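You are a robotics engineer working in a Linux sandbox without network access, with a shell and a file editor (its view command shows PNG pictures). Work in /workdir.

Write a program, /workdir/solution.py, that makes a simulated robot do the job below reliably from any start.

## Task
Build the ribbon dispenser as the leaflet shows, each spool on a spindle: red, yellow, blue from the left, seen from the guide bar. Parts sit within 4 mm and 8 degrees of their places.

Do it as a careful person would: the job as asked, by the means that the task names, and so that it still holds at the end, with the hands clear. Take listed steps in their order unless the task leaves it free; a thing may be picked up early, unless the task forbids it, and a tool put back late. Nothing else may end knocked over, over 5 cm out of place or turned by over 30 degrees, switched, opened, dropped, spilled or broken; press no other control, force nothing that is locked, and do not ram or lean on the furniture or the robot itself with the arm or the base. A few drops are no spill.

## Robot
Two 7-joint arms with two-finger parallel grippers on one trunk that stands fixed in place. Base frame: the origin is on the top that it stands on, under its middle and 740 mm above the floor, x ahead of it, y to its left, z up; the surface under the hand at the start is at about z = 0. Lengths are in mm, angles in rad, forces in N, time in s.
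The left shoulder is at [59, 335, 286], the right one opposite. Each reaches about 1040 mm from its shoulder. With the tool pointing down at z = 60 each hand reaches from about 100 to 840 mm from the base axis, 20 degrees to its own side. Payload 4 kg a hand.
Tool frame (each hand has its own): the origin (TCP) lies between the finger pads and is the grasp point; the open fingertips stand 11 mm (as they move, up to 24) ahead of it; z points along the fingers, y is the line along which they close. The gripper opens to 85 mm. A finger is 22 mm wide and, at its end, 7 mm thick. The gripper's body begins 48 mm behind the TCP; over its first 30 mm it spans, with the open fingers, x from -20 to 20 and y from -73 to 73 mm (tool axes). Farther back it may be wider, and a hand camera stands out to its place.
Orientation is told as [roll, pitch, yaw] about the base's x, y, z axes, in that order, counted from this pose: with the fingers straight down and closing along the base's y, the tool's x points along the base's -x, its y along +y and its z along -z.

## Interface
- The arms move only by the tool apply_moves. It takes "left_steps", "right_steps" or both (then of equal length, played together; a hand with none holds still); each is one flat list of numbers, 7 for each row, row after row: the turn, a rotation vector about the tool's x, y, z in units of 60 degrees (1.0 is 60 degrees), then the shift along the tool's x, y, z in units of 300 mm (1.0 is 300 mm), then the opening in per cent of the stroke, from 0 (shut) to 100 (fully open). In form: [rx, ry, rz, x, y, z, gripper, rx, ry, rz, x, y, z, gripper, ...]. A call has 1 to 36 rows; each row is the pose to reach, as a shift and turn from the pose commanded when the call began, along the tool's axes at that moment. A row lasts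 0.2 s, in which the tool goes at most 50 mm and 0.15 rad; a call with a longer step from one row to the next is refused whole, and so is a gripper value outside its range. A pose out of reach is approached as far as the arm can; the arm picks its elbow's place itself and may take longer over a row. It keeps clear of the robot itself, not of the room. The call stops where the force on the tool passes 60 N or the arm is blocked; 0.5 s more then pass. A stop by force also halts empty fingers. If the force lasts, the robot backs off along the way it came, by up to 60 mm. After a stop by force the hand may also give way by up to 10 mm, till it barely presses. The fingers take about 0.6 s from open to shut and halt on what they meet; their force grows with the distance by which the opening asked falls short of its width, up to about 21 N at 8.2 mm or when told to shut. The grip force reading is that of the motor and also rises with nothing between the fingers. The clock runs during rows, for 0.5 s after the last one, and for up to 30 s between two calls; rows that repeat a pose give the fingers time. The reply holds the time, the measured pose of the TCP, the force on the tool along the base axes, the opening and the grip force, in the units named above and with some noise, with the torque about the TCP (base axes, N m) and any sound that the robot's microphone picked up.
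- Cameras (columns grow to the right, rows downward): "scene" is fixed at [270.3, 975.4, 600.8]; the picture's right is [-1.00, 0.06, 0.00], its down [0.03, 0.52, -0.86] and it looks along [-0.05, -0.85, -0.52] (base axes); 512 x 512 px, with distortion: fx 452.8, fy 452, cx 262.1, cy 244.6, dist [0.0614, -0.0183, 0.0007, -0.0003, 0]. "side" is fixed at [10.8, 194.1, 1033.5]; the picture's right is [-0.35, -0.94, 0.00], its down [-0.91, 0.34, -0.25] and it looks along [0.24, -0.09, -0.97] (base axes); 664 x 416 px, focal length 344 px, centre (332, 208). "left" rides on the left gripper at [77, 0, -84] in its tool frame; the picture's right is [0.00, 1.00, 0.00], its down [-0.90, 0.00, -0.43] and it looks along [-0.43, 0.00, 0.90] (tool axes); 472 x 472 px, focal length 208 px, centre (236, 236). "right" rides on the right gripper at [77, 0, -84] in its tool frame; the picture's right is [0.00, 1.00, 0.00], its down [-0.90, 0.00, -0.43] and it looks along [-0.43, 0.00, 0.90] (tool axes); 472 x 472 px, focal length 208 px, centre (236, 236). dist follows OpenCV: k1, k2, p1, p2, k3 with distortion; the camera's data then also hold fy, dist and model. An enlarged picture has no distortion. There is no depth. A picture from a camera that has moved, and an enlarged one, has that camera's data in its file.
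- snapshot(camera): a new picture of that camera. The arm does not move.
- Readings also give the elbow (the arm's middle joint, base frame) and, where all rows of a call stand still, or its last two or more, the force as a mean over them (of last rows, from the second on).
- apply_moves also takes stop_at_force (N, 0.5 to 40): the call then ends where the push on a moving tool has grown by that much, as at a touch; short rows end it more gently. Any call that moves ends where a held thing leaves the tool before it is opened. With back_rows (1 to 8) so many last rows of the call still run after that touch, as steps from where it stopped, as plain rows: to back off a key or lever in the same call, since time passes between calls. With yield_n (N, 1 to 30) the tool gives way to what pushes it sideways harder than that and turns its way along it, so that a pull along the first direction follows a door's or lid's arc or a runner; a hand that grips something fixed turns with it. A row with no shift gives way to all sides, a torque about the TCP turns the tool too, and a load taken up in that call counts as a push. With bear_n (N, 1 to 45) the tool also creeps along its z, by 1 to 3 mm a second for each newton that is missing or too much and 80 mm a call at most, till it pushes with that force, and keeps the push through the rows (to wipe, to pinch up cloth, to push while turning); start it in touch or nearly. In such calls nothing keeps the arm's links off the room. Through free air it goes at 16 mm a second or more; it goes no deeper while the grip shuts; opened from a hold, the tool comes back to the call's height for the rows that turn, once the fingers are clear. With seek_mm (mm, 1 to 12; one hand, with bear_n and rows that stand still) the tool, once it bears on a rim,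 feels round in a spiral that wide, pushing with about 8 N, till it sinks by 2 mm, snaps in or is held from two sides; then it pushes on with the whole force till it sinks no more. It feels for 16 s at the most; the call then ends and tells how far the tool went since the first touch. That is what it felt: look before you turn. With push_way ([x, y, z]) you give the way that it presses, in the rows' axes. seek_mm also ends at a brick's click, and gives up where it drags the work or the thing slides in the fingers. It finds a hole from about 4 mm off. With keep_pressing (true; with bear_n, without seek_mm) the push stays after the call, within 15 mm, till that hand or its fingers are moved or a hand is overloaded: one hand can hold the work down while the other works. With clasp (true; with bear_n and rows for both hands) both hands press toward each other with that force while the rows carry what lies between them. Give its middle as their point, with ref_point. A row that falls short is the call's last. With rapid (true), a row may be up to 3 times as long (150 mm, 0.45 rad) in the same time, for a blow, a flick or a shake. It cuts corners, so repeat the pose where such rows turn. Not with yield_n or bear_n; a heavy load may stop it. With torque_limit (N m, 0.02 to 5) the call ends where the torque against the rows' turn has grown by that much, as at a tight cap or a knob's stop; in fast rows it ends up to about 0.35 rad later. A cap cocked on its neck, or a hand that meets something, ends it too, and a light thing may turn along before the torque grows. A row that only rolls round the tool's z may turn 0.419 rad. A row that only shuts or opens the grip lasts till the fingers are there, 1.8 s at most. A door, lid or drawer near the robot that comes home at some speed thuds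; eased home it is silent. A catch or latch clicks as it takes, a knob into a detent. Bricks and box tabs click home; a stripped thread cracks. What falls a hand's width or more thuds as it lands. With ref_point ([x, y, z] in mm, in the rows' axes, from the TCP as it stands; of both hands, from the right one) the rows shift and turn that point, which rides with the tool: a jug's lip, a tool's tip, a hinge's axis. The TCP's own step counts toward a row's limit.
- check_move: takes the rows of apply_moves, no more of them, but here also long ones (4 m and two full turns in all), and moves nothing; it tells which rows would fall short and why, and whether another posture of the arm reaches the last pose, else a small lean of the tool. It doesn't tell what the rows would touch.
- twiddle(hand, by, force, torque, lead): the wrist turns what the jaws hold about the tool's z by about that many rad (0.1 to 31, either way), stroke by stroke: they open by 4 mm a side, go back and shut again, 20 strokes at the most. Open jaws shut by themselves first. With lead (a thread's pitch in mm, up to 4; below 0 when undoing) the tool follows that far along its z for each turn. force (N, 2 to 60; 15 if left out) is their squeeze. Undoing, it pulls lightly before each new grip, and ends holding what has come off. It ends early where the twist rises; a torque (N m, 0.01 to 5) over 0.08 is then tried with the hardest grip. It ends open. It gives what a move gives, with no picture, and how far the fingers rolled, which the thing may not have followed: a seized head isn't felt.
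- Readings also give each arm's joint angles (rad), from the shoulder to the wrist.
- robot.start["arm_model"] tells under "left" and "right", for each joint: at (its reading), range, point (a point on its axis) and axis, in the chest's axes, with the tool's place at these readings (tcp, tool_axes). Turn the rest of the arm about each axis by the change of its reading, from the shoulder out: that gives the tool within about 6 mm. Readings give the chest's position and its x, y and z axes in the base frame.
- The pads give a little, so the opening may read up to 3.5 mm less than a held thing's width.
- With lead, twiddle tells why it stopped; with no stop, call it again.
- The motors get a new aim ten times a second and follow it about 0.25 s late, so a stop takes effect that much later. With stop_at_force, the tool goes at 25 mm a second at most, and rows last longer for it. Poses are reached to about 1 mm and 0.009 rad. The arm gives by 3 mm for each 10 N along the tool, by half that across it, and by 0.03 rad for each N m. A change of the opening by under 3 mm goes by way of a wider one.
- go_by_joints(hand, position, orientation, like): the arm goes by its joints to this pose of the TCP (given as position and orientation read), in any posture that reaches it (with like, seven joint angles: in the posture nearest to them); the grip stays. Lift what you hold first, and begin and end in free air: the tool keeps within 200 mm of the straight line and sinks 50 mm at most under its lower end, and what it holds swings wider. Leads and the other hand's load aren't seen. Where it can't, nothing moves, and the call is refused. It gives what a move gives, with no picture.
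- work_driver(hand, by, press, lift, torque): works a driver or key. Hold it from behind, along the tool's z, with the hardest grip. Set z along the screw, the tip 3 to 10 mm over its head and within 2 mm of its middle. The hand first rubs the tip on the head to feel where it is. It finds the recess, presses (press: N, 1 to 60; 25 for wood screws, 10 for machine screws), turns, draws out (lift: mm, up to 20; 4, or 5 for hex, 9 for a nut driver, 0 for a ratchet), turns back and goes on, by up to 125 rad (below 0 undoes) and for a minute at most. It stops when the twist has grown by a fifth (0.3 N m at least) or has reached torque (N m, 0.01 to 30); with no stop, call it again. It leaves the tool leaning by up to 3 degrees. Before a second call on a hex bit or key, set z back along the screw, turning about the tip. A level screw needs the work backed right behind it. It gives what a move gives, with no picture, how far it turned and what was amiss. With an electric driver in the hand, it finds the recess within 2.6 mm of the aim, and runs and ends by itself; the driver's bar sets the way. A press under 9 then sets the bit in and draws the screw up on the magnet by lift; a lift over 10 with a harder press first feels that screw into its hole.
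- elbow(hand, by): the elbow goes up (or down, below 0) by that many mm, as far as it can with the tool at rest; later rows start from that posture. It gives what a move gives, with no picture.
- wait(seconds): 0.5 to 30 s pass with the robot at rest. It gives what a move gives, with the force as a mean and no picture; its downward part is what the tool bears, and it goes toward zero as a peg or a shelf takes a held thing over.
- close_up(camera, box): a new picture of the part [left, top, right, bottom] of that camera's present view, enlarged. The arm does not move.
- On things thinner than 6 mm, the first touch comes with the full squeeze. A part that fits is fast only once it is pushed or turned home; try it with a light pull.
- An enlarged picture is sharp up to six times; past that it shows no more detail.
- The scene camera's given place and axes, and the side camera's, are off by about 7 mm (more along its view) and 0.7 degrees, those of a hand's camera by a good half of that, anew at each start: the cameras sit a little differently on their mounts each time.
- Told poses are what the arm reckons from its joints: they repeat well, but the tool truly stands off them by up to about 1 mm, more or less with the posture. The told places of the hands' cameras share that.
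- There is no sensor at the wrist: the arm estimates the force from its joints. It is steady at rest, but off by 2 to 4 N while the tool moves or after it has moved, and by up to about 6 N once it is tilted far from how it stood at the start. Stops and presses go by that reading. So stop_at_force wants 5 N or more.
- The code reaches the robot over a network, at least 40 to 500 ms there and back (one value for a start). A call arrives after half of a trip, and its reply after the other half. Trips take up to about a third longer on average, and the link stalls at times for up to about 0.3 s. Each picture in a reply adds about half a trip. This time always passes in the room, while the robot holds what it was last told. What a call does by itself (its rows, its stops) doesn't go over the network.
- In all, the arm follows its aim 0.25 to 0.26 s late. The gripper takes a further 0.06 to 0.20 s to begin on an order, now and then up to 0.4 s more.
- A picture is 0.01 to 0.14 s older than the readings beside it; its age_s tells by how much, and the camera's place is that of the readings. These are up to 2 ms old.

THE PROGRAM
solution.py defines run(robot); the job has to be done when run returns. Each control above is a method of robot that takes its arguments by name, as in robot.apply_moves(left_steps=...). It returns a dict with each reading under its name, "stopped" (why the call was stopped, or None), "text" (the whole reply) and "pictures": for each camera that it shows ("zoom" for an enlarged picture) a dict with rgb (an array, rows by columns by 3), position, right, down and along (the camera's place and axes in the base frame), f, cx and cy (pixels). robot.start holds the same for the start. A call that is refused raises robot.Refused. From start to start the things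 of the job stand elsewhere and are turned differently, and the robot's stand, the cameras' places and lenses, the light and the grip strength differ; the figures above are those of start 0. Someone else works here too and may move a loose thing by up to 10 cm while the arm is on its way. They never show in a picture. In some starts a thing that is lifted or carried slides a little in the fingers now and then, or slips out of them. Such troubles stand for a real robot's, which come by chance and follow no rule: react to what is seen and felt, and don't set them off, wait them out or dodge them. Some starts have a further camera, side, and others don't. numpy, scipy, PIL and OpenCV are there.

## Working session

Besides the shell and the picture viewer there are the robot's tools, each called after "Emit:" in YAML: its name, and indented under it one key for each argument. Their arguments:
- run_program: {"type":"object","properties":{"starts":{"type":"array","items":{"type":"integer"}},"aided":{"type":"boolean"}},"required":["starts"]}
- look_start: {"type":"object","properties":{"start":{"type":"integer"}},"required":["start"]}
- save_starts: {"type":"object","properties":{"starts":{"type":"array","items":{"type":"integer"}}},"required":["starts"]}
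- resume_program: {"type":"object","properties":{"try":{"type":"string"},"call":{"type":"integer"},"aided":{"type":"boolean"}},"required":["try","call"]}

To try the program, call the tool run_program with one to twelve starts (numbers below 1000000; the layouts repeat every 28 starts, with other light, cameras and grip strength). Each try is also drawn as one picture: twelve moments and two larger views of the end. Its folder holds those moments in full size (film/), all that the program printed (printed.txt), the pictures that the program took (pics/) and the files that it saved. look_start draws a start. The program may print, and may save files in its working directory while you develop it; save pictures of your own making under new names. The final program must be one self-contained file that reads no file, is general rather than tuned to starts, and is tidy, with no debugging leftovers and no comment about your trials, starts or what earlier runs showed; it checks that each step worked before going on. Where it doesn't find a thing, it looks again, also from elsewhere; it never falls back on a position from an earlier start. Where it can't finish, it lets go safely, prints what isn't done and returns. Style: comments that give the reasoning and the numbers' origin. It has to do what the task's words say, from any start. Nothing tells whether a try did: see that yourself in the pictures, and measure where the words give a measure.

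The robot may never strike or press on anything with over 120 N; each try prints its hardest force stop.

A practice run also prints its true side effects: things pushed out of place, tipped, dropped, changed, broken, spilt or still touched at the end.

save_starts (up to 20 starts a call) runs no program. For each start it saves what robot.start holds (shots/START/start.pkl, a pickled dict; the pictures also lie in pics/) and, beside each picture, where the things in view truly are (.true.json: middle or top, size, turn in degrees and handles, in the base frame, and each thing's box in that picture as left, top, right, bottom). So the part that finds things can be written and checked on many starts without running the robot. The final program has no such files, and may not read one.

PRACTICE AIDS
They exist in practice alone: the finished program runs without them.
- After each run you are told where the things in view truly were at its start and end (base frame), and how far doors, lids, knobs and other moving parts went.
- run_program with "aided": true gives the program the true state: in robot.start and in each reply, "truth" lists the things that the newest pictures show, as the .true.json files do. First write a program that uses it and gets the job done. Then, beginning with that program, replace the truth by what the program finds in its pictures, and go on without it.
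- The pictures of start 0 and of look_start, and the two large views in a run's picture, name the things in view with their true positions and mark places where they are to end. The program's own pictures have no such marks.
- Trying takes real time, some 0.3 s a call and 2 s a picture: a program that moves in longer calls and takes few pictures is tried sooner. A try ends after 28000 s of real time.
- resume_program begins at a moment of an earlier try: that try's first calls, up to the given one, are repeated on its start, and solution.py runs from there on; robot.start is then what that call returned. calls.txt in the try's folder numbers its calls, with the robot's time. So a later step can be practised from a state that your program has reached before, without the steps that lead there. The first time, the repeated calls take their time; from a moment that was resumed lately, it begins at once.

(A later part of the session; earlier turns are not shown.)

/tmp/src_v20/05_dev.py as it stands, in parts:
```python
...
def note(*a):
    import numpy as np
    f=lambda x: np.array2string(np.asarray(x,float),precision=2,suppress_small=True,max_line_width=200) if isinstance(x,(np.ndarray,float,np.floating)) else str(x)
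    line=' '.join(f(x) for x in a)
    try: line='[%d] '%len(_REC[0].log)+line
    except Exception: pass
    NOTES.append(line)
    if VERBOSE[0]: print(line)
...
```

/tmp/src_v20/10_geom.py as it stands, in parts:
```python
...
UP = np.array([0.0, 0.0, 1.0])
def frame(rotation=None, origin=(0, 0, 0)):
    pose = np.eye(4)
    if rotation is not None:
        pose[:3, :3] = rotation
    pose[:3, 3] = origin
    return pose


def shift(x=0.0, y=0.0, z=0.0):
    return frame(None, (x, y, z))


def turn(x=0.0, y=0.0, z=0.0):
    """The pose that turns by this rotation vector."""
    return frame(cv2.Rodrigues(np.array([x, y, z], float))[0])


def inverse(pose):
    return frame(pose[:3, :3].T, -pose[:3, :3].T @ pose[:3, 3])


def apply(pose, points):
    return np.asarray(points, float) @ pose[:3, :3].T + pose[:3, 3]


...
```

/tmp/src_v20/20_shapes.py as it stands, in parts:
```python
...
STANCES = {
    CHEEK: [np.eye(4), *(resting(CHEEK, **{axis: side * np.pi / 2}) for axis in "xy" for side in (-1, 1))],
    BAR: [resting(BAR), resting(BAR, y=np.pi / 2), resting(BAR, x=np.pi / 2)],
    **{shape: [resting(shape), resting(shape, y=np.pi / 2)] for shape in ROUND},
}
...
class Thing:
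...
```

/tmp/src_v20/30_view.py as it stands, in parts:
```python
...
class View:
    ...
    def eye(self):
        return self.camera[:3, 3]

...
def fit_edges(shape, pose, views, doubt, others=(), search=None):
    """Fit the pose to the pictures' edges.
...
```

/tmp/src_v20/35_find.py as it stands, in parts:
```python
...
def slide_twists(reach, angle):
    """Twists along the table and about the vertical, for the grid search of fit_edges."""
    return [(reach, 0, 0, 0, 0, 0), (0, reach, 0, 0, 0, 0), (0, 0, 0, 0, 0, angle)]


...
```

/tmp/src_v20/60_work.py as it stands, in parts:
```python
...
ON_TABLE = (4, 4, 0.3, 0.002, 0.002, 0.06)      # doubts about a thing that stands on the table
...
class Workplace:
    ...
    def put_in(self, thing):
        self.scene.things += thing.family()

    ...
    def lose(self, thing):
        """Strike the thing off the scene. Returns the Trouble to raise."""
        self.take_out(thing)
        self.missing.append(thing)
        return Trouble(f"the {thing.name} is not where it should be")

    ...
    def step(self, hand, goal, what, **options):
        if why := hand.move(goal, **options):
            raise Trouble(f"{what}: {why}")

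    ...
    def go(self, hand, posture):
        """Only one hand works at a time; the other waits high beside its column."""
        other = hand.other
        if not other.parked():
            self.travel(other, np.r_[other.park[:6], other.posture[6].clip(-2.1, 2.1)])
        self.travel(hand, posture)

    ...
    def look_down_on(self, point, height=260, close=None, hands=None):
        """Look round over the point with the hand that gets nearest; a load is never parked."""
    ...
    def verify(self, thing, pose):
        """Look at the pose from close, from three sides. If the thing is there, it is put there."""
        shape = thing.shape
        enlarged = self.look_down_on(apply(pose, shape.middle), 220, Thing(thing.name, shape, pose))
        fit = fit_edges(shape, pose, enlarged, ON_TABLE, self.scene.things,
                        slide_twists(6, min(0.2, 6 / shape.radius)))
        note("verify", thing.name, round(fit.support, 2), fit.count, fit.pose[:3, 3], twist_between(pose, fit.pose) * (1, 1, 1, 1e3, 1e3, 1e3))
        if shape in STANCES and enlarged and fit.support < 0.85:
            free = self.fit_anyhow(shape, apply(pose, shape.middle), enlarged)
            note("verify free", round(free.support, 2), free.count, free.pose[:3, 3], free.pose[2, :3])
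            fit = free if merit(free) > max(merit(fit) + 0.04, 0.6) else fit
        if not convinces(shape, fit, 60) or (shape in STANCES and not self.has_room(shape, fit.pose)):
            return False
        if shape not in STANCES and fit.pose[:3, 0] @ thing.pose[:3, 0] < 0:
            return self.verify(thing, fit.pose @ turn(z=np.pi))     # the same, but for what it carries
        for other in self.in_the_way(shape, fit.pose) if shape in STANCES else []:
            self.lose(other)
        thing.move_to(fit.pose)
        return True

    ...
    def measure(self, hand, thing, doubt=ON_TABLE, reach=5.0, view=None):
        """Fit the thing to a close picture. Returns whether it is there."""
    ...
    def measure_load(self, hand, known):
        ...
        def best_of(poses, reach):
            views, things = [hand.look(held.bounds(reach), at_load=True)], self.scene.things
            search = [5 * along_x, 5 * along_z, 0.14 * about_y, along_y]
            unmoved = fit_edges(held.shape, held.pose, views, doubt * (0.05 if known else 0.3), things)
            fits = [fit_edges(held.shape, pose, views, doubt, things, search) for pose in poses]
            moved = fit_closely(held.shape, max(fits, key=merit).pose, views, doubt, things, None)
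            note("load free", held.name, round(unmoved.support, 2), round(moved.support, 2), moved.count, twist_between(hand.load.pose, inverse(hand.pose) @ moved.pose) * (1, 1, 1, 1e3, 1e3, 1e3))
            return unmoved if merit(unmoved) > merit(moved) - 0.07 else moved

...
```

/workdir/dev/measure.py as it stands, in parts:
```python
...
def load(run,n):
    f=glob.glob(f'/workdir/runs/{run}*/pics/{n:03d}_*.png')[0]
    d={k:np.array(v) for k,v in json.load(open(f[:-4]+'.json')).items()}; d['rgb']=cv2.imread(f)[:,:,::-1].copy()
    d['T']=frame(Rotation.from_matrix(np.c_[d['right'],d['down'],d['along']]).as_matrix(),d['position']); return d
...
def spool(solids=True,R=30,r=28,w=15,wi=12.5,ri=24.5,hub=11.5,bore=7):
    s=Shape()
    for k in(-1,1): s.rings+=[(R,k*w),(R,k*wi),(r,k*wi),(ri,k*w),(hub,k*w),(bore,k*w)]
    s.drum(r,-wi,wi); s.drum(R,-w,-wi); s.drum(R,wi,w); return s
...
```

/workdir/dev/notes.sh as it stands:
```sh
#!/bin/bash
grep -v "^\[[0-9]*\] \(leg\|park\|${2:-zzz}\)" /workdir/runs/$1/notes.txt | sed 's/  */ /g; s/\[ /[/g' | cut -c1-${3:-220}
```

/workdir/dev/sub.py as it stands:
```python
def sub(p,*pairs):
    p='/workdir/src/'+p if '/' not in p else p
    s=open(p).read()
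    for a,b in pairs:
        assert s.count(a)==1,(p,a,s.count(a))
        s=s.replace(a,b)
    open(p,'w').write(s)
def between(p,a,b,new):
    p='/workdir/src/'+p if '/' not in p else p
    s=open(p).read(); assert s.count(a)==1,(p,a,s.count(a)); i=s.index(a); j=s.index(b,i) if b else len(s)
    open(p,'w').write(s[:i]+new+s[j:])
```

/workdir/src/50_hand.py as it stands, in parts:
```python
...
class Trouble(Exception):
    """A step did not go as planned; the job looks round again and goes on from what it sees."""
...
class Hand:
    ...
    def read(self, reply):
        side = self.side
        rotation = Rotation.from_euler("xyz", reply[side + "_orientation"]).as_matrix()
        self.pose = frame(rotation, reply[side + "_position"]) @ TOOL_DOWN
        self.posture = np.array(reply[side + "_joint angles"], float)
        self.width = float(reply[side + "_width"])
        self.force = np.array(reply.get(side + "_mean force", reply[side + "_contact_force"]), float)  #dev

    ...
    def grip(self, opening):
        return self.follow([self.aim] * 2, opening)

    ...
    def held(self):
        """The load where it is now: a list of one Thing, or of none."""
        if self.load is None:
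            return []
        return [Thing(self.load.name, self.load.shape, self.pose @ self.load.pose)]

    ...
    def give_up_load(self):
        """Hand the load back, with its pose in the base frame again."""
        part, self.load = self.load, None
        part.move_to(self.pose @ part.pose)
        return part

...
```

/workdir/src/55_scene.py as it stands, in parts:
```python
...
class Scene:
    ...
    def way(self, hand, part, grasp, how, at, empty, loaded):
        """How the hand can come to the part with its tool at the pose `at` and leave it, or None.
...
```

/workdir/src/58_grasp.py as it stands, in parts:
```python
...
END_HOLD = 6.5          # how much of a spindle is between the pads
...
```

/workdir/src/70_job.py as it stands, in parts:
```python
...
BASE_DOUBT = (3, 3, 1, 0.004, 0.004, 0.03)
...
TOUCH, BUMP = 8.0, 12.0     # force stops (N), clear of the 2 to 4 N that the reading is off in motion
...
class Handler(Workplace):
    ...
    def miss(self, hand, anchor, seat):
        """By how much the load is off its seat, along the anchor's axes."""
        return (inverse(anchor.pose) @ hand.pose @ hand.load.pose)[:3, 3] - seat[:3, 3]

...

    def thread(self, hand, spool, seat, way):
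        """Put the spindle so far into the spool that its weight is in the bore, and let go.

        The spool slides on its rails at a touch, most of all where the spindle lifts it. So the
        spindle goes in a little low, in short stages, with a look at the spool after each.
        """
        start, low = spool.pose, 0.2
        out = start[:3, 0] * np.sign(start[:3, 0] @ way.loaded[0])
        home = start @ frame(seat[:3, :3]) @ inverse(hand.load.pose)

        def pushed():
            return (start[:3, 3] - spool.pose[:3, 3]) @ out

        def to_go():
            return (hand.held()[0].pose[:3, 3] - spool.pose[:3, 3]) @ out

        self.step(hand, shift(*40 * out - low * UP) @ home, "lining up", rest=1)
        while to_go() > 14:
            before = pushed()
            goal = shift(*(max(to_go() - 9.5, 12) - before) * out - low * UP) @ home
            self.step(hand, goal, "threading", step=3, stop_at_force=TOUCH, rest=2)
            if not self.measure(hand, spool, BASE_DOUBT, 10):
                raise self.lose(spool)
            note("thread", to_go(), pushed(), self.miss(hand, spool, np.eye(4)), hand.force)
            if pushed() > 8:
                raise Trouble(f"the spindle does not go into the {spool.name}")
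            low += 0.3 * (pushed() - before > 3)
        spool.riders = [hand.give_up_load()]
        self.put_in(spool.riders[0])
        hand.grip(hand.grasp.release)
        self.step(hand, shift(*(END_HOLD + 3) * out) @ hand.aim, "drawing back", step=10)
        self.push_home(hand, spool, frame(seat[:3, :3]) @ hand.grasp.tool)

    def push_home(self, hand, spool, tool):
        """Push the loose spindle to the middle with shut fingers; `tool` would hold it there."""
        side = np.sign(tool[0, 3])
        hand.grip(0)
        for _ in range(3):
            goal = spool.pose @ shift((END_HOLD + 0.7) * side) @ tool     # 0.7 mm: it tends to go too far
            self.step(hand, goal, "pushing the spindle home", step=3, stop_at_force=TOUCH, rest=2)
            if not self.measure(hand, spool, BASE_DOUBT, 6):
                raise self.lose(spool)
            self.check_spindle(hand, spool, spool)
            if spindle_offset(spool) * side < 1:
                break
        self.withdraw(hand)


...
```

```bash
cd /workdir; cat src/55_scene.py src/58_grasp.py
```

```text
# ----------------------------------------------------------------------------------------------
# What stands where, and ways for the arms between it. The robot keeps clear of itself but not
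# of the room, so every move is checked here first.
# ----------------------------------------------------------------------------------------------

ARM_MARGIN = 6.0        # on top of the balls, which are a little larger than the links
TRAVEL_MARGIN = 16.0    # round the fingers and their load, between the places of work
AMPLE = 20.0            # more room than this is no better
CLUTTER_HEIGHT = 110.0  # of the tallest loose things, the gift boxes; all travel goes over it
NEAREST, FARTHEST = 255.0, 690.0    # how far from its column a hand can hang straight down
MIDDLE = np.array([330.0, 0.0, 0.0])        # where both hands work well

TAKE, PUT, THREAD = "take", "put", "thread"     # what a hand comes to a part for

Way = collections.namedtuple("Way", "cost at empty loaded empty_posture loaded_posture")


def ball_gaps(points, balls):
    return (cdist(points, balls[:, :3]) - balls[:, 3]).min(1, initial=np.inf)


def outline(width=STROKE / 2, load=None):
    """Sparse points on the fingers and on what they hold (a Thing in the tool frame)."""
    points = sparse_hand_points(round(width))
    return points if load is None else np.vstack([points, apply(load.pose, load.shape.sparse_filling)])


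class Scene:
    def __init__(self):
        self.things = []
        self.clutter = LEAFLET.corners[:, 2].max()      # the height of what may stand about unseen
        self.fence = UNFENCED

    def fence_in(self, views, hands):
        """Where the table shows no wall stands, so the arms stay within the outline of what showed."""
        points = [hand.arm.shoulder[:2] + (x, y) for hand in hands for x in (-130, 130) for y in (-100, 100)]
        points += [corner[:2] for thing in self.things for corner in thing.bounds()]
        for view in views:
            table = (hue_names(view) == "table") & ~view.blocked
            table &= view.rgb[..., 1] > 0.7 * np.median(view.rgb[..., 1][table])   # dark grey is bluish too
            rows, columns = np.nonzero(cv2.erode(table.astype(np.uint8), np.ones((7, 7), np.uint8))[::4, ::4])
            rays = np.c_[(4 * np.c_[columns, rows] - view.centre) / view.f, np.ones(len(rows))] @ view.camera[:3, :3].T
            rays = rays[rays[:, 2] < -0.3]
            points += list(view.eye[:2] - rays[:, :2] * view.eye[2] / rays[:, 2:])
        self.fence = ConvexHull(points).equations

    def away(self, point):
        """The direction off the mast or the wall that is near the point, or None."""
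        if np.hypot(*point[:2]) < 170:
            return unit(point * (1, 1, 0) + (40, 0, 0))
        beyond = self.fence @ np.r_[point[:2], 1]
        return -self.fence[beyond.argmax()] * (1, 1, 0) if beyond.max() > -110 else None

    def gaps(self, centres, radii, fixed, spared, floor):
        """Room round each ball or point, up to AMPLE. `fixed` are the balls of the other arm."""
        low, high = centres.min(0), centres.max(0)
        reach = radii.max() + AMPLE

        def near(middles, sizes):
            return np.linalg.norm(np.clip(middles, low, high) - middles, axis=-1) < sizes + reach

        gaps = np.minimum(centres[:, 2] - floor, reach)
        for a, b, c in self.fence[(box_corners(low, high)[:, :2] @ self.fence[:, :2].T + self.fence[:, 2]).max(0) > -reach]:
            gaps = np.minimum(gaps, -(a * centres[:, 0] + b * centres[:, 1] + c))
        # From the robot's own parts, the fingers too keep the arm's margin.
        extra = np.maximum(ARM_MARGIN - radii, 0)
        for thing in [MAST, *self.things]:
            if thing not in spared and near(thing.middle, thing.shape.radius):
                gaps = np.minimum(gaps, thing.distance(centres, reach) - extra * (thing is MAST))
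        return np.minimum(gaps, ball_gaps(centres, fixed[near(fixed[:, :3], fixed[:, 3])]) - extra) - radii

    def arm_room(self, hand, postures, other=None, floor=0.0):
        """The least room in mm beyond the margin; other is the other arm's posture, if not its present one."""
        arm = hand.arm
        balls, radii, moving = arm.balls(postures), arm.radii + ARM_MARGIN, arm.link_of > 1
        least = self.gaps(balls[:, moving].reshape(-1, 3), np.tile(radii[moving], len(postures)),
                          hand.other.balls(other), (), floor).min()
        far_end, near_end = arm.link_of > 5, arm.link_of < 4
        own = np.linalg.norm(balls[:, far_end, None] - balls[:, None, near_end], axis=3)
        return min(least, AMPLE, (own - radii[far_end, None] - arm.radii[near_end]).min())

    def hand_room(self, hand, tools, points, margin, spared=(), other=None, floor=0.0):
        """The same for points that ride with the tool; they also keep clear of the hand's own column."""
        centres = (points @ tools[:, :3, :3].transpose(0, 2, 1) + tools[:, None, :3, 3]).reshape(-1, 3)
        fixed = np.vstack([hand.other.balls(other), hand.arm.column])
        return self.gaps(centres, np.full(1, margin), fixed, spared, floor).min()

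    def room(self, hand, postures, points, margin, other=None, floor=0.0):
        return min(self.arm_room(hand, postures, other, floor),
                   self.hand_room(hand, hand.arm.tools(postures), points, margin, (), other, floor))

    def way(self, hand, part, grasp, how, at, empty, loaded):
        """How the hand can come to the part with its tool at the pose `at` and leave it, or None.

        empty and loaded are the corners of the two paths, as shifts from `at` out to free air.
        The cost grows as the room to obstacles and to the joints' ends gets scarce. The other
        arm is taken to be parked.
        """
        corners = np.array([*empty[::-1], np.zeros(3), *loaded])
        legs = [np.linspace(a, b, int(np.linalg.norm(b - a) / 15) + 2) for a, b in zip(corners, corners[1:])]
        poses = np.tile(at, (sum(map(len, legs)), 1, 1))
        poses[:, :3, 3] += np.vstack(legs)
        turning_point = sum(map(len, legs[:len(empty)]))
        parked = hand.other.park
        for swivel in SWIVELS:
            postures, spare = hand.arm.solve(poses, np.full(len(poses), swivel))
            if spare.min() < 0.04 or np.abs(np.diff(postures, axis=0)).max() > 0.4:
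                WHY.append("ik")  #dev
                continue
            wide = self.arm_room(hand, postures, parked)
            if wide >= 0:
                break
            WHY.append("arm%.0f" % wide)  #dev
        else:
            return None
        room = functools.partial(self.hand_room, hand, other=parked)
        load, width = Thing(part.name, part.shape, inverse(grasp.tool)), grasp.empty_width(how)
        body, own = apply(load.pose, load.shape.sparse_filling), part.family()
        # A part may be lifted off whatever it touches, but be put only on what is made to bear it.
        seats = [thing for thing in self.things if thing.distance(apply(at, body), 4).min() < 4 and (
            how == TAKE or thing.shape.core in CARRIERS or (how == THREAD and thing.shape in ROUND))]
        body_room = functools.partial(room, points=body, margin=3, spared=seats + own, floor=-7)
        # Where it already lies close to something, it may use up the margin to get out.
        least = min(0.0, body_room(at[None]) - 3.5) if how == TAKE else 0.0
        if (room(poses[:1], outline(width), TRAVEL_MARGIN) < 0
                or room(poses[-1:], outline(load=load), TRAVEL_MARGIN, own) < 0
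                or body_room(poses[turning_point:]) < least
                or room(poses[:turning_point + 2], hand_points(round(width)), 0.5, [part], floor=-1) < 0
                or room(poses[turning_point:], hand_points(round(grasp.width)), 0.5, own, floor=-1) < 0):
            WHY.append("fingers %.1f %.1f %.1f %.1f %.1f" % (room(poses[:1], outline(width), TRAVEL_MARGIN), room(poses[-1:], outline(load=load), TRAVEL_MARGIN, own), room(poses[turning_point:], body, 3, seats + own, floor=-7), room(poses[:turning_point + 2], hand_points(round(width)), 0.5, [part], floor=-1), room(poses[turning_point:], hand_points(round(grasp.width)), 0.5, own, floor=-1)))  #dev
            return None
        cost = abs(swivel) + 1 - wide / AMPLE + max(0.0, 1 - spare.min() / 0.25)
        return Way(cost, at, empty, loaded, postures[0], postures[-1])

    def stepping_stones(self, hand, ends):
        """Postures to go by: the ends raised or drawn in and out, those between, rings round the column."""
        arm, poses = hand.arm, []
        tools = arm.tools(ends)
        for tool in tools:
            outward = unit((tool[:3, 3] - arm.shoulder) * (1, 1, 0))
            poses += [shift(*(out * outward + up * UP)) @ tool
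                      for out in (0, 70, -70) for up in (0, 70, 160) if out or up]
        stones, slack = arm.solve(np.array(poses), np.zeros(len(poses)))
        between = np.linspace(*ends, 7)[1:-1]
        stones = [*stones[slack > 0], *between, *between - 0.3 * arm.signs * np.eye(7)[1]]      # also lifted
        for radius, height in ((290, 260), (400, 260), (300, 420), (230, 520)):
            ring = hand.hanging_posture(radius, height)
            for azimuth, wrist in itertools.product(np.arange(-150, 151, 30) * DEG, ends[:, 6]):
                stones.append(np.r_[azimuth * arm.signs[0], ring[1:6], wrist])
        if hand.load is None or not hand.load.riders:
            return stones
        # A loose spindle creeps out of a bore that slopes by 12 degrees, so the spool is kept level.
        tools = arm.tools(np.array(stones))
        bores = (tools @ hand.load.pose)[:, :3, 0]
        tools[:, :3, :3] = about(unit(np.cross(UP, bores)), np.arcsin(bores[:, 2])) @ tools[:, :3, :3]
        level, slack = arm.solve(tools, np.zeros(len(tools)))
        return stones + list(level[slack > 0])

    def route(self, hand, goal, tilt=4 * DEG):
        """Postures that lead to the goal, with a clear straight line in joint space between them.

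        On the way a spool may tilt by so much more than at the ends.
        """
        points = outline(hand.width, hand.load)
        ends = np.array([hand.posture, goal])
        room = functools.partial(self.room, hand, points=points, margin=TRAVEL_MARGIN,
                                 floor=self.clutter + ARM_MARGIN - TRAVEL_MARGIN)
        # An end that is already closer than the margin may stay that close, but no closer.
        least, steepest = min(0.0, room(ends) - 2), hand.bore_slope(ends) + tilt

        def clear(a, b):
            if any(np.abs(np.r_[a, b] - leg).max() < 0.1 for leg in hand.refused):
                return False
            sweep = np.abs(b - a) @ (700, 700, 500, 600, 300, 330, 130)     # mm for each rad, at most
            postures = np.linspace(a, b, int(sweep / 30) + 3)
            tools = hand.arm.tools(postures)
            track = tools[:, :3, 3]
            # What go_by_joints accepts, with some room: 200 mm off the line, 50 mm under its end.
            if np.linalg.norm(track - np.linspace(track[0], track[-1], len(track)), axis=1).max() > 150:
                return False
            if track[:, 2].min() < min(track[0, 2], track[-1, 2]) - 35:
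                return False
            return hand.bore_slope(postures) <= steepest and room(postures) >= least

        if clear(*ends):
            return [goal]
        stones = [stone for stone in self.stepping_stones(hand, ends) if hand.bore_slope(stone[None]) < steepest]
        nodes = np.array([*ends, *(stone for stone in stones if room(stone[None]) > 0)])
        lengths, checked = cdist(nodes, nodes) + 0.5, set()
        for _ in range(300):        # the shortest way, with its legs checked only when it uses them
            total, before = dijkstra(lengths, indices=1, return_predecessors=True)
            if np.isinf(total[0]):
                break
            path = [0]
            while path[-1] != 1:
                path.append(before[path[-1]])
            for a, b in zip(path, path[1:]):
                if (a, b) not in checked and not clear(nodes[a], nodes[b]):
                    lengths[a, b] = lengths[b, a] = 0       # no leg
                    break
                checked.add((a, b))
            else:
                return list(nodes[path[1:]])
        if hand.load is not None and hand.load.riders and tilt < 10 * DEG:
            return self.route(hand, goal, 2 * tilt)
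        raise Trouble(f"no clear way for the {hand.side} hand")

# ----------------------------------------------------------------------------------------------
# Grasps, and choosing the hand and the grasp for a step.
# ----------------------------------------------------------------------------------------------

CARRY_HEIGHT = CLUTTER_HEIGHT + 15      # of a load's underside
LEANS = np.array([0, 6, -6, 12, -12, 20, -20, 28, -28, 36, -36, 45, -45, 54, -54]) * DEG
ROLLS = np.r_[LEANS, np.arange(75, 286, 30) * DEG]
RIGHTING_LEANS = np.array([45, -45, 36, -36, 54, -54, 0]) * DEG
STEEPEST = 60 * DEG     # beyond this slant the wrist comes too near the table
FLIPS = (0.0, np.pi)
END_HOLD = 6.5          # how much of a spindle is between the pads

Plan = collections.namedtuple("Plan", "cost hand part grasp pick")


def same_poses(shape, pose):
    """All poses in which the part looks as it does in this one."""
    if shape in ROUND:
        return [levelled(pose) @ turn(x=roll) @ turn(z=flip) for roll in ROLLS for flip in FLIPS]
    return [pose @ turn(x=roll) @ turn(z=flip) for roll in FLIPS for flip in FLIPS][:4 if shape is BAR else 1]


def slant_of(tool):
    return np.arccos(np.clip(-tool[2, 2], -1, 1))


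class Grasp:
    """The tool's pose in the part's frame, the width held, the openings to come with and to let go."""

    def __init__(self, shape, cost, tool, width, opening, release, plain=True):
        self.shape, self.cost, self.tool = shape, cost, tool
        self.width, self.opening, self.release = width, opening, release
        self.plain = plain      # fit for building with; the others only fetch and right a fallen part

    def empty_width(self, how):
        return self.opening if how == TAKE else self.release

    def as_held(self, load):
        return Grasp(self.shape, 0.0, inverse(load.pose), self.width, self.opening, self.release, self.plain)

    def level(self):
        """The first of the STANCES in which a part that is held so can be left; None if in none."""
        fingers = hand_shape(round(self.width)).corners
        for level, stance in enumerate(STANCES[self.shape]):
            for same in same_poses(self.shape, stance):
                tool = same @ self.tool
                if slant_of(tool) < STEEPEST and (self.plain or apply(tool, fingers)[:, 2].min() > -1):
                    return level
        return None


def pinch(point, behind_tips, width, yaw, lean=0.0):
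    """The tool that closes to this width on a point, that far behind the fingertips.

    At yaw 0 it closes along y. It leans about its closing line.
    """
    return shift(*point) @ turn(z=yaw) @ TOOL_DOWN @ turn(y=lean) @ shift(z=behind_tips - tip_ahead(width))


def low_grasp(shape, level, cost, x, y, width, yaw, lean=0.0):
    """For a part in this stance: the pads' lowest corners close on (x, y), 1 mm over the table."""
    tool = pinch((x, y, 1), 0, width, yaw, lean) @ shift(PAD_HALF_WIDTH * np.sign(lean))
    return Grasp(shape, cost, inverse(STANCES[shape][level]) @ tool, width,
                 min(width + 12, STROKE), width + 8, plain=False)


def cheek_grasps():
    # Across the thickness, 29 mm deep, so that the knuckles clear the next cheek. Best is over
    # the centre of mass; the back and the slope serve where something stands close.
    for cost, point in ((0.0, (0, 4, 58)), (0.8, (0, 29, 54)), (1.2, (0, -12, 48))):
        for lean, flip in itertools.product(LEANS, FLIPS):
            yield Grasp(CHEEK, cost, pinch(point, 13, 14, np.pi / 2 + flip, lean), 14, 28, 23)
    for lean, flip in itertools.product(np.array([90, -90, 135, -135]) * DEG, FLIPS):     # on an edge, or upside down
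        yield Grasp(CHEEK, 1.0, pinch((0, 4, 33), -15, 14, np.pi / 2 + flip, lean), 14, 28, 23, plain=False)
    # Lying flat it is too wide (84) for the jaws, but not too high. The back and the slope make
    # a wedge, good only for lifting it out of a corner.
    for (level, top), flip in itertools.product(((3, -1), (4, 1)), FLIPS):
        for lean in RIGHTING_LEANS:
            yield low_grasp(CHEEK, level, 0.0, 0, 6, 74, np.pi / 2 + flip, lean)
        yield low_grasp(CHEEK, level, 2.0, 21 * top, 10.7, 62.5, flip)


def spindle_grasps():
    # By the last 6.5 mm of an end, which overhangs the rest by 8.5 mm. A deep hold survives a
    # slide; on the bare table the fingertips can reach only 4.5 mm under the axis. For threading
    # the spindle has to point to the camera's side, or the fingers would hide the spool.
    point = (21.5 - END_HOLD + PAD_HALF_WIDTH, 0, 0)
    for cost, depth, flip in ((0.0, 16, 0), (0.5, 10, 0), (1.0, 4.5, 0), (1.0, 4.5, np.pi)):
        yield Grasp(SPINDLE, cost, pinch(point, depth, 12, flip), 12, 24, 19, plain=not flip)
    for lean in RIGHTING_LEANS:
        yield low_grasp(SPINDLE, 0, 0.0, 8 * np.sign(lean), 0, 12, 0, lean)
    for y in (0, 7, -7):        # from end to end, where it has rolled against something
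        yield low_grasp(SPINDLE, 0, abs(y) / 10, 0, y, 43, np.pi / 2)


def spool_grasps(shape):
    # Across the ribbon, from rim to rim. Where the hand has to come from far to the side, only
    # a shallow hold keeps the lower finger off the rails.
    for (cost, depth), lean in itertools.product(((0.0, 18), (0.6, 8)), LEANS[[0, 3, 4, 5, 6]]):
        yield Grasp(shape, cost + 5 * abs(lean), pinch((0, 0, 0), depth, 56, 0, lean), 56, 65, 62)
    for lean in RIGHTING_LEANS:
        yield low_grasp(shape, 1, 0.0, 0, 0, 56, 0, lean)
    # Across the flanges, over the spindle.
    yield Grasp(shape, 0.5, pinch((0, 0, 19), 10, 30, np.pi / 2), 30, 40, 37, plain=False)


def bar_grasps():
    # At its middle. Between bar and spool a finger fits only if it holds no more than the top 11 mm.
    for (cost, depth), lean in itertools.product(((0.0, 15), (0.3, 11), (1.5, 6)), LEANS[:7]):
        yield Grasp(BAR, cost + 4 * abs(lean), pinch((0, 0, 12.9 - depth), 3, 7.6, 0, lean), 7.6, 24, 11)
    # No hold that a lying bar offers can roll it upright at the table, so it is stood on its end
    # in between. The hand leans toward the nearer end, which keeps its camera off the bar.
    for (level, width), lean in itertools.product(((0, 7.6), (2, 19.8)), RIGHTING_LEANS):
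        for x in (0, 30, 55) if lean else (0, 30, -30, 55, -55):
            yield low_grasp(BAR, level, abs(x) / 40, x * (np.sign(lean) or 1), 0, width, 0, lean)


# Not a hold: the jaws shut on both ends of a spool's spindle, and so put it in the middle.
CENTRING = Grasp(SPINDLE, 0.0, pinch((0, 0, 0), 12, 43, np.pi / 2), 43, STROKE, STROKE)
GRASPS = {CHEEK: list(cheek_grasps()), SPINDLE: list(spindle_grasps()), BAR: list(bar_grasps()),
          **{shape: list(spool_grasps(shape)) for shape in SPOOLS.values()}}


def way_to(scene, hand, part, pose, grasp, how):
    """The way to the part when it is at this pose: empty along the fingers, loaded straight up.

    A spindle goes into its spool lengthwise. Next to the mast or a wall the way up may slant away
    from it, or a part may first be drawn out, as from under the mast's bracket.
    """
    at, shape = pose @ grasp.tool, part.shape
    width = grasp.empty_width(how)
    lowest = min(apply(pose, shape.corners)[:, 2].min(), apply(at, hand_shape(width).corners)[:, 2].min())
    if lowest < -3:
        return None
    if how == THREAD:
        empty = loaded = [37 * np.sign(grasp.tool[0, 3]) * pose[:3, 0]]
    else:
        depth = tip_ahead(width) - apply(inverse(grasp.tool), shape.corners)[:, 2].min()
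        empty = [-at[:3, 2] * min(depth + 10, 60)]
        loaded = [(50 if how == PUT and shape in SPOOLS.values() else 20) * UP]
    top, paths = (CARRY_HEIGHT - lowest) * UP, []
    if (away := scene.away(apply(pose, shape.middle))) is not None:
        paths += [(empty, loaded, top + 50 * away)]
        paths += [(empty, [30 * away + 3 * UP], top + 50 * away)] * (how == TAKE)
    for empty, loaded, top in [(empty, loaded, top), *paths]:
        way = scene.way(hand, part, grasp, how, at,
                        *([*path, path[-1] * (1, 1, 0) + top] for path in (empty, loaded)))
        if way is not None:
            return way
    return None


def best_way(scene, hand, part, pose, grasp, how):
    """The cheapest way over all poses that are the same to the part; upright tools are cheap."""
    best = None
    for same in sorted(same_poses(part.shape, pose), key=lambda same: slant_of(same @ grasp.tool)):
        cost = 2 * slant_of(same @ grasp.tool)
        if cost > 2 * STEEPEST or (best is not None and cost >= best.cost):
            break
        if how == THREAD:       # the fingers end up behind the spindle, pushing
            same = same @ shift(END_HOLD * np.sign(grasp.tool[0, 3]))
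        way = way_to(scene, hand, part, same, grasp, how)
        if way is not None and (best is None or cost + way.cost < best.cost):
            best = way._replace(cost=cost + way.cost)
    return best


def choices(hands, part, pose, plain=True):
    """(own cost, least cost of a way, hand, grasp) for the part at this pose, cheapest first."""
    found, alike = [], np.array(same_poses(part.shape, pose))
    for hand, grasp in itertools.product(hands, GRASPS[part.shape]):
        if grasp.plain or not plain:
            cost = grasp.cost + 0.3 * hand.parked() + hand.failures[grasp]
            cost += 0 if grasp.plain else 3 + 4 * grasp.level
            found.append((cost, 2 * min(map(slant_of, alike @ grasp.tool)), hand, grasp))
    return sorted(found, key=lambda choice: choice[0] + 2 * choice[1])


def holds(scene, hands, part, pose, how):
    """Yield a Plan for each hand and grasp that serves for the part at this pose, the plain ones first."""
    for cost, _, hand, grasp in choices(hands, part, pose, how != TAKE):
        way = best_way(scene, hand, part, pose, grasp, how)
        if way is not None:
            yield Plan(cost + way.cost, hand, part, grasp, way)


def best_plans(scene, hands, part, targets, how):
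    """For each target pose the cheapest way to take the part and bring it there, or None."""
    best = [None] * len(targets)
    for cost, least, hand, grasp in choices(hands, part, part.pose):
        hopeful = [k for k, plan in enumerate(best) if plan is None or plan.cost > cost + 2 * least]
        pick = best_way(scene, hand, part, part.pose, grasp, TAKE) if hopeful else None
        for k in hopeful if pick else []:
            place = best_way(scene, hand, part, targets[k], grasp, how)
            if place is not None and (best[k] is None or cost + pick.cost + place.cost < best[k].cost):
                best[k] = Plan(cost + pick.cost + place.cost, hand, part, grasp, pick)
    return best


def shoving_tools(part, along):
    """Poses of the shut hand just behind the part or, to drag it, just on top of it.

    Those at its middle come first, and of them the upright ones.
    """
    corners = apply(part.pose, part.shape.corners)
    ends = corners[np.argsort(corners @ np.cross(UP, along))[[0, -1]]]
    aims = [part.middle, *(part.middle + share * (end - part.middle) for share in (0.5, 0.85) for end in ends)]
    facing, backs = np.arctan2(along[1], along[0]), np.arange(0, 150, 2)
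    tilts = [(0, 0), *((slant * DEG * x, slant * DEG * y) for slant in (25, 50)
                       for x, y in ((1, 0), (-1, 0), (0, 1), (0, -1)))]
    for aim, (coming, gap), tilt, yaw in itertools.product(
            aims, ((along, 8), (-UP, 3)), tilts, np.arange(4) * np.pi / 2):
        tool = turn(z=facing) @ turn(*tilt) @ turn(z=yaw) @ TOOL_DOWN @ shift(z=-tip_ahead(0))
        points = apply(tool, hand_shape(0).corners)
        lift = max(aim[2] - 10, corners[:, 2].min() + 2) - points[:, 2].min()
        track = (aim[0], aim[1], lift) - backs[:, None] * coming
        points = np.vstack([points, apply(tool, sparse_hand_points(0))])
        touching = np.flatnonzero(part.distance(points + track[:, None], gap + 1).min(1) < gap)
        if len(touching):
            yield shift(*track[touching[-1]]) @ tool, coming is not along


def shove_plan(scene, hands, part, attempt):
    """A plan to push the part toward open ground within easy reach, and whether by dragging; or None."""
    body, own = apply(part.pose, part.shape.sparse_filling), part.family()
    lying, columns = body - body[:, 2].min() * UP, np.vstack([hand.arm.column for hand in hands])

    def gaps(points):
        return np.array([thing.distance(points, 1).min() for thing in [MAST, *scene.things] if thing not in own])

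    def worth(push):
        room = scene.gaps(lying + push, np.full(1, 40.0), columns, own, -np.inf).min()
        return room - 0.3 * np.linalg.norm(part.middle + push - MIDDLE) - 0.1 * np.linalg.norm(push)

    pushes = [apply(turn(z=angle), (length, 0, 0)) for angle in np.arange(16) * np.pi / 8 + attempt
              for length in (40, 70, 110)]
    pushes = [push for push in pushes if worth(push) > worth(0 * UP) and np.all(
        gaps(body + np.linspace(0 * push, push, 20)[:, None]) > np.minimum(gaps(body), 0) - 2)]
    for push in sorted(pushes, key=worth, reverse=True)[:20]:
        for (at, dragging), hand in itertools.product(shoving_tools(part, unit(push)), sorted(hands, key=Hand.parked)):
            grasp = Grasp(part.shape, 0.0, inverse(part.pose) @ at, 0, 0, 0)
            back, top = push + 6 * (UP if dragging else -unit(push)), CARRY_HEIGHT * UP
            if way := scene.way(hand, part, grasp, TAKE, at, [top], [push, back, back + top]):
                return Plan(way.cost, hand, part, grasp, way), dragging
    return None
```

```bash
cd /workdir; pkill -f kin3.py; grep -c ok /tmp/k3a.txt /tmp/k3b.txt; tail -3 /tmp/k3a.txt; python3 /tmp/th.py | awk 'NR<=12 || NR%6==0' ; python3 /tmp/th.py | tail -8; bash dev/notes.sh 024_start23 'zzzz' 200 | grep -n -B12 -A8 'TROUBLE the spindle does\|TROUBLE thread' | tail -50
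```

```text
/tmp/k3a.txt:29
/tmp/k3b.txt:41
52 True ok 13s cheL0(0.3) cheL0(0.0) cheR0(0.3) cheL0(0.9) spiL0(0.0) redL0(0.0) spiL0(0.0) yelL0(0.0) spiR0(0.3) bluR0(0.0) barR0(0.6) []
54 True ok 15s cheR0(0.3) cheR0(0.0) cheR0(0.4) cheR0(1.8) spiL0(0.3) redL0(0.6) spiL0(0.0) yelL0(0.2) spiL0(0.0) bluL0(0.0) barR0(0.9) []
56 True ok 11s cheL0(0.3) cheL0(0.0) cheR6(0.7) cheR6(0.4) spiL0(0.3) redL0(0.0) spiL0(0.0) yelL0(0.0) spiL0(0.0) bluL0(0.5) barL0(0.6) []
 -1.9   0.5   7.5  -0.1  -0.0   0.1   0.1 023_start323 136
 -1.8   4.6   2.9   0.2  -0.3   1.0   0.0 /024_start23 137
 -1.8   1.1   6.3   0.3  -0.5   1.5   0.2 /024_start22 296
 -1.8   5.3   3.5   0.4   0.0   1.0   0.0 /015_start29 141
 -1.7   0.2   4.6   0.3   0.1   0.0  -0.5 /015_start63 245
 -1.6   0.8   3.3   0.2  -0.1   0.4  -0.4 020_start287 287
 -1.6   2.1   8.4   0.1   0.2   0.3   0.1 023_start323 247
 -1.6   0.0   2.9   0.1   0.3   0.5   0.1 020_start304 145
 -1.6   0.0   3.6   0.1  -0.0   1.0   0.7 s/015_start3 189
 -1.5   0.2   1.9   0.1   0.5   0.9   0.1 023_start311 189
 -1.5   0.2   2.9   0.3  -0.1   1.1   0.3 s/015_start3 133
 -1.5   0.1   3.5   0.2  -0.2   0.6   0.4 023_start311 134
 -1.3   0.5   4.0  -0.0   0.1   0.8   0.1 020_start307 245
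 -1.3   0.1   5.4   0.1   0.5   0.2   0.2 020_start289 192
 -1.1   0.1   4.1   0.2  -0.0   0.7   0.1 020_start307 135
 -1.0   0.1   4.1   0.2  -0.8   1.7   0.8 /024_start24 313
 -1.0   2.2   0.4   0.1   0.1   0.6   1.6 /024_start15 347
 -0.9   0.7   2.6  -0.0   0.1   1.1  -0.0 /015_start13 257
 -0.8   0.2   2.8  -0.1  -0.5   0.8   0.1 /024_start24 256
 -0.7   0.4  13.2   0.5   0.3  -0.5  -0.8 020_start298 196
 -0.5   0.2   2.7   0.1   0.0   0.5   0.1 /015_start13 199
 -0.6   0.2   2.2   0.0  -0.1   1.3   0.7 /024_start24 179
 -0.6   0.0   3.6   0.3   0.5   1.0   0.3 s/024_start0 338
 -0.6   0.8  10.9   0.1   0.3   0.9   0.3 020_start280 253
 -0.5   0.2   2.7   0.1   0.0   0.5   0.1 /015_start13 199
 -0.4  -0.1   1.7   0.3   0.1   0.2  -0.2 /015_start13 143
 -0.2  -0.1   2.2   0.1   1.0   0.7   0.4 020_start288 134
  1.7   0.3  61.2   1.4   2.5   1.7   0.1 /024_start23 287
 12.8   9.5   3.2   0.2   0.3  -0.1  -0.7 023_start322 307
```

```bash
cd /workdir; grep -n '' runs/024_start23/notes.txt | awk -F'[][]' '$2>=278 && $2<=330' | cut -c1-200; echo; awk -F'[][]' '$2>=298 && $2<=335' runs/023_start322/notes.txt | cut -c1-200
```

```text
196:[278] leg left [ 1.07  0.23 -0.02  1.9   0.01  1.01 -2.1 ] 0.01 None
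197:[280] verify spindle 0.76 512 [226.77   9.83  18.99] [ -1.35   3.06  -1.07   0.64  -0.98 -15.16]
198:[280] anyhow [0.49 0.59 0.72 0.59 0.56 0.59 0.55 0.56] 508
199:[280] verify free 0.72 514 [226.84   9.88  18.85] [ 0.01 -0.5  -0.86]
200:[280] take spindle left 0.6 0.11 0.5
201:[281] leg left [ 1.01  0.34  0.    2.03 -0.    0.78  1.55] 0.03 None
202:[283] measure spindle 0.8 239 [-0.31 -0.56  0.45  0.09 -0.14  0.63]
203:[285] measure spindle 0.87 308 [-0.41  0.29  1.27  0.98 -1.49 -0.4 ]
204:[287] width 11.9 [ 0.26  0.11 -0.47 -0.    0.    0.  ]
205:[290] leg left [-0.52  0.29  0.    2.1  -0.    0.75  2.58] 0.01 None
206:[292] load free spindle 0.83 0.8 232 [ -0.4   -0.32   2.83  -0.81  12.19 -10.35]
207:[292] load spindle 0.83 233 [-0.33 -0.32  2.48 -0.06  8.56 -7.8 ]
208:[293] measure blue spool 0.87 670 [ 0.24 -0.23  0.18 -4.28  2.26  7.39]
209:[295] measure blue spool 0.91 466 [-0.12 -0.2  -0.09  0.25 -0.13  0.21]
210:[298] measure blue spool 0.9 662 [-0.59  0.    0.64 15.12 -7.87  5.5 ]
211:[298] thread 30.05 0.27 [30.04 -0.37 -0.96] [-1.26 -0.04 -0.24]
212:[300] measure blue spool 0.89 664 [ -0.17   0.03   0.77  39.19 -20.25   2.61]
213:[300] thread 20.71 0.33 [20.61 -0.65 -2.16] [-1.12 -1.49  0.73]
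214:[302] measure blue spool 0.6 688 [ -2.73  -6.75  -0.81 -14.7    7.54   1.64]
215:[302] TROUBLE the blue spool is not where it should be
216:[305] leg left [-0.38 -0.01  0.    2.03 -0.    1.12  2.1 ] 0.07 None
217:[307] leg left [-0.45 -0.01 -0.06  2.03 -0.    1.12  0.  ] 0.01 None
218:[309] leg left [-0.45 -0.01 -0.06  2.03 -0.    1.12 -2.1 ] 0.02 None
219:[310] review spool rest 0.74 829
220:[310] review base 0.92 1166
221:[310] review red spool 0.86 297
222:[310] review yellow spool 0.89 193
223:[310] locate blue spool [((0.53, 0.59, 269), [345.0, 444.0, 28.0]), ((0.53, 0.51, 382), [362.0, 460.0, 28.0]), ((0.53, 0.49, 283), [346.0, 450.0, 28.0]), ((0.53, 0.47, 249), [354.0, 463.0, 28.0])]
224:[311] leg left [-0.38  0.11  0.    2.05 -0.    0.98 -2.1 ] 0.05 None
225:[314] leg left [-0.43  0.11 -0.04  2.05  0.    0.98  0.  ] 0.04 None
226:[317] leg left [-0.43  0.11 -0.04  2.05  0.    0.98  2.1 ] 0.03 None
227:[319] verify blue spool 0.16 1379 [342.43 442.32  27.9 ] [ -2.68  -1.6   -0.11   0.16  -0.05 154.65]
228:[319] anyhow [0.16 0.18 0.15 0.16 0.16 0.14 0.18 0.17] 1753
229:[319] verify free 0.18 1735 [336.97 442.07 128.97] [-0.79  0.52  0.33]
230:[320] leg left [-0.41  0.16  0.    1.99 -0.    0.99  2.1 ] 0.06 None
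231:[323] leg left [-0.46  0.16 -0.06  2.    0.01  0.99  0.  ] 0.03 None
232:[326] leg left [-0.46  0.16 -0.06  2.    0.01  0.99 -2.1 ] 0.08 None
233:[328] verify blue spool 0.18 1476 [357.43 461.58  27.9 ] [-4.24  1.58 -0.07  0.45  0.74 75.79]
234:[328] anyhow [0.19 0.18 0.16 0.15 0.17 0.14 0.14 0.16] 1487
235:[328] verify free 0.19 1487 [361.6  477.37 130.32] [0.73 0.64 0.24]
236:[329] leg left [-0.4   0.12  0.    2.04 -0.    0.98 -2.1 ] 0.01 None

[298] leg left [ 0.74  0.34  0.03  1.75 -0.01  1.06  2.1 ] 0.01 None
[300] verify spindle 0.69 491 [367.39  57.33   5.89] [ -2.41   1.56  -0.18  -0.35   0.22 -11.97]
[300] anyhow [0.73 0.52 0.51 0.53 0.49 0.48 0.41 0.41] 482
[300] verify free 0.73 482 [367.37  57.62   5.15] [-0.04 -1.   -0.04]
[300] take spindle left 1.21 0.02 1.
[301] leg left [0.68 0.54 0.   1.66 0.   0.94 1.53] 0.04 None
[303] measure spindle 0.95 224 [ 0.07 -0.25  0.28  1.02 -0.75  1.84]
[305] measure spindle 0.89 303 [-0.02 -0.16 -0.41  0.07 -0.06 -0.72]
[307] width 12. [ 0.32 -0.22  0.11  0.    0.    0.  ]
[310] leg left [-0.68  0.17  0.    2.27  0.01  0.71  2.32] 0.01 None
[312] load free spindle 0.93 0.93 248 [ 0.03 -0.29  0.33  0.67 -2.92 12.56]
[312] load spindle 0.93 249 [ 0.04 -0.27  0.3   0.58 -3.06 10.03]
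[313] measure yellow spool 0.86 683 [ -0.64   0.42  -0.45  -5.48   0.48 -18.35]
[315] measure yellow spool 0.94 462 [ 0.05  0.06 -0.29  0.87 -0.08  1.16]
[318] measure yellow spool 0.95 652 [-0.02 -2.32  0.05 -3.15  0.28  0.06]
[318] thread 33.08 2.31 [-33.08   0.03  -0.26] [0.51 2.02 0.39]
[320] measure yellow spool 0.87 663 [-0.11 -1.1   0.19  3.09 -0.27 -1.28]
[320] thread 24.96 3.42 [-24.96   0.01  -0.58] [0.44 1.36 0.7 ]
[322] measure yellow spool 0.92 663 [-0.4  -3.22 -0.15  0.53 -0.05 -0.  ]
[322] thread 18.66 6.66 [-18.66   0.17  -0.56] [-0.49  0.6   0.94]
[324] measure yellow spool 0.97 628 [-0.03 -2.87  0.16 -0.17  0.01  0.16]
[324] thread 15. 9.52 [-15.     0.02  -0.53] [0.14 0.95 0.62]
[324] TROUBLE the spindle does not go into the yellow spool
[327] leg left [-0.58  0.22  0.    2.21  0.09  0.8   2.17] 0. None
[329] load free spindle 0.87 0.87 248 [-0.08 -0.08 -0.27  0.07 22.27 -1.15]
[329] load spindle 0.87 247 [-0.08 -0.08 -0.29  0.05 21.96 -0.96]
[330] measure yellow spool 0.87 662 [-0.03 -0.09  0.18 -1.89  0.17  0.1 ]
[332] measure yellow spool 0.93 484 [-0.02  0.14 -0.29  0.28 -0.03  0.3 ]
[335] measure yellow spool 0.92 653 [-0.02 -0.77 -0.06  1.71 -0.16 -3.01]
[335] thread 30.85 0.77 [-30.85   0.46  -0.3 ] [0.67 2.6  0.61]
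```

```bash
cd /workdir; cp -r src /tmp/src_v21; python3 - <<'EOF'
exec(open('/workdir/dev/sub.py').read())
between('src/70_job.py','    def thread(self, hand, spool, seat, way):','    def push_home(', '''    def thread(self, hand, spool, seat, way):
        """Put the spindle so far into the spool that its weight is in the bore, and let go.

        The spool slides on its rails at a touch, so the spindle goes in by short stages, with a
        look at the spool after each: a spindle that is too high lifts it, one too low pushes it.
        """
        start, height, seen = spool.pose, 0.0, True
        out = start[:3, 0] * np.sign(start[:3, 0] @ way.loaded[0])
        mouth = apply(inverse(start), spool.middle + 15 * out)
        home = start @ frame(seat[:3, :3]) @ inverse(hand.load.pose)

        def pushed():
            return (start[:3, 3] - spool.pose[:3, 3]) @ out

        def to_go():
            return (hand.held()[0].pose[:3, 3] - spool.pose[:3, 3]) @ out

        self.step(hand, shift(*40 * out) @ home, "lining up", rest=1)
        while seen and to_go() > 14 and pushed() < 8:
            before = pushed()
            goal = shift(*(max(to_go() - 9.5, 12) - before) * out + height * UP) @ home
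            self.step(hand, goal, "threading", step=3, stop_at_force=TOUCH, rest=2)
            seen = self.measure(hand, spool, BASE_DOUBT, 10)
            rise = apply(spool.pose, mouth)[2] - apply(start, mouth)[2]
            note("thread", to_go(), pushed(), self.miss(hand, spool, np.eye(4)), hand.force, rise, height)
            if rise > 0.7:      # less may be the error of measuring
                height -= rise - 0.3
            elif pushed() - before > 2:
                height += 0.3
        if to_go() > 18:
            raise Trouble(f"the spindle does not go into the {spool.name}") if seen else self.lose(spool)
        # From this deep, drawing the spindle back might carry the spool off.
        spool.riders = [hand.give_up_load()]
        self.put_in(spool.riders[0])
        hand.grip(hand.grasp.release)
        self.step(hand, shift(*(END_HOLD + 3) * out) @ hand.aim, "drawing back", step=10)
        if not seen:
            raise self.lose(spool)
        self.push_home(hand, spool, frame(seat[:3, :3]) @ hand.grasp.tool)

''')
sub('src/60_work.py',
('''            unmoved = fit_edges(held.shape, held.pose, views, doubt * (0.05 if known else 0.3), things)
''','''            # One picture tells worst how deep the load is in the hand, so one fit keeps that as it is.
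            plays = [0.05] if known else [np.c_[[0.3, 0.3, 0.01, 0.3, 0.3, 0.3]], 0.3]
            unmoved = max((fit_edges(held.shape, held.pose, views, doubt * play, things) for play in plays), key=merit)
'''),
('''        shape = thing.shape
        enlarged = self.look_down_on(apply(pose, shape.middle), 220, Thing(thing.name, shape, pose))
        fit = fit_edges(shape, pose, enlarged, ON_TABLE, self.scene.things,
                        slide_twists(6, min(0.2, 6 / shape.radius)))
''','''        shape, others = thing.shape, self.scene.things
        if shape not in STANCES:        # base and rests look the same both ways round, but for what they carry
            pose = pose @ turn(z=np.pi * (pose[:3, 0] @ thing.pose[:3, 0] < 0))
            others = others + [Thing(rider.name, rider.shape, pose @ inverse(thing.pose) @ rider.pose)
                               for rider in thing.riders]
        enlarged = self.look_down_on(apply(pose, shape.middle), 220, Thing(thing.name, shape, pose))
        fit = fit_edges(shape, pose, enlarged, ON_TABLE, others, slide_twists(6, min(0.2, 6 / shape.radius)))
'''),
('''        if shape not in STANCES and fit.pose[:3, 0] @ thing.pose[:3, 0] < 0:
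            return self.verify(thing, fit.pose @ turn(z=np.pi))     # the same, but for what it carries
''',''))
EOF
cat dev/sub.py; cat dev/build.py; ls /tmp/harvest | head -40
```

```text
def sub(p,*pairs):
    p='/workdir/src/'+p if '/' not in p else p
    s=open(p).read()
    for a,b in pairs:
        assert s.count(a)==1,(p,a,s.count(a))
        s=s.replace(a,b)
    open(p,'w').write(s)
def between(p,a,b,new):
    p='/workdir/src/'+p if '/' not in p else p
    s=open(p).read(); assert s.count(a)==1,(p,a,s.count(a)); i=s.index(a); j=s.index(b,i) if b else len(s)
    open(p,'w').write(s[:i]+new+s[j:])
import glob,sys
src=''.join(open(f).read() for f in sorted(glob.glob('/workdir/src/*.py')))
if len(sys.argv)>1:
    src+='\n'+open('/workdir/dev/recorder.py').read()
    if sys.argv[1]!='-': src+='\n'+open(sys.argv[1]).read()
    src+='\n_run=run\ndef run(robot):\n    _recorded(_run,robot)\n'
open('/workdir/solution.py','w').write(src)
016_start0.pkl
016_start13.pkl
016_start7.pkl
017_start1.pkl
017_start12.pkl
017_start14.pkl
017_start17.pkl
017_start2.pkl
017_start20.pkl
017_start25.pkl
017_start4.pkl
017_start5.pkl
018_start10.pkl
018_start15.pkl
018_start16.pkl
018_start18.pkl
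018_start30.pkl
018_start32.pkl
018_start48.pkl
018_start8.pkl
018_start9.pkl
lean_019_start19.pkl
lean_019_start21.pkl
lean_019_start22.pkl
lean_019_start23.pkl
lean_019_start24.pkl
lean_019_start26.pkl
```

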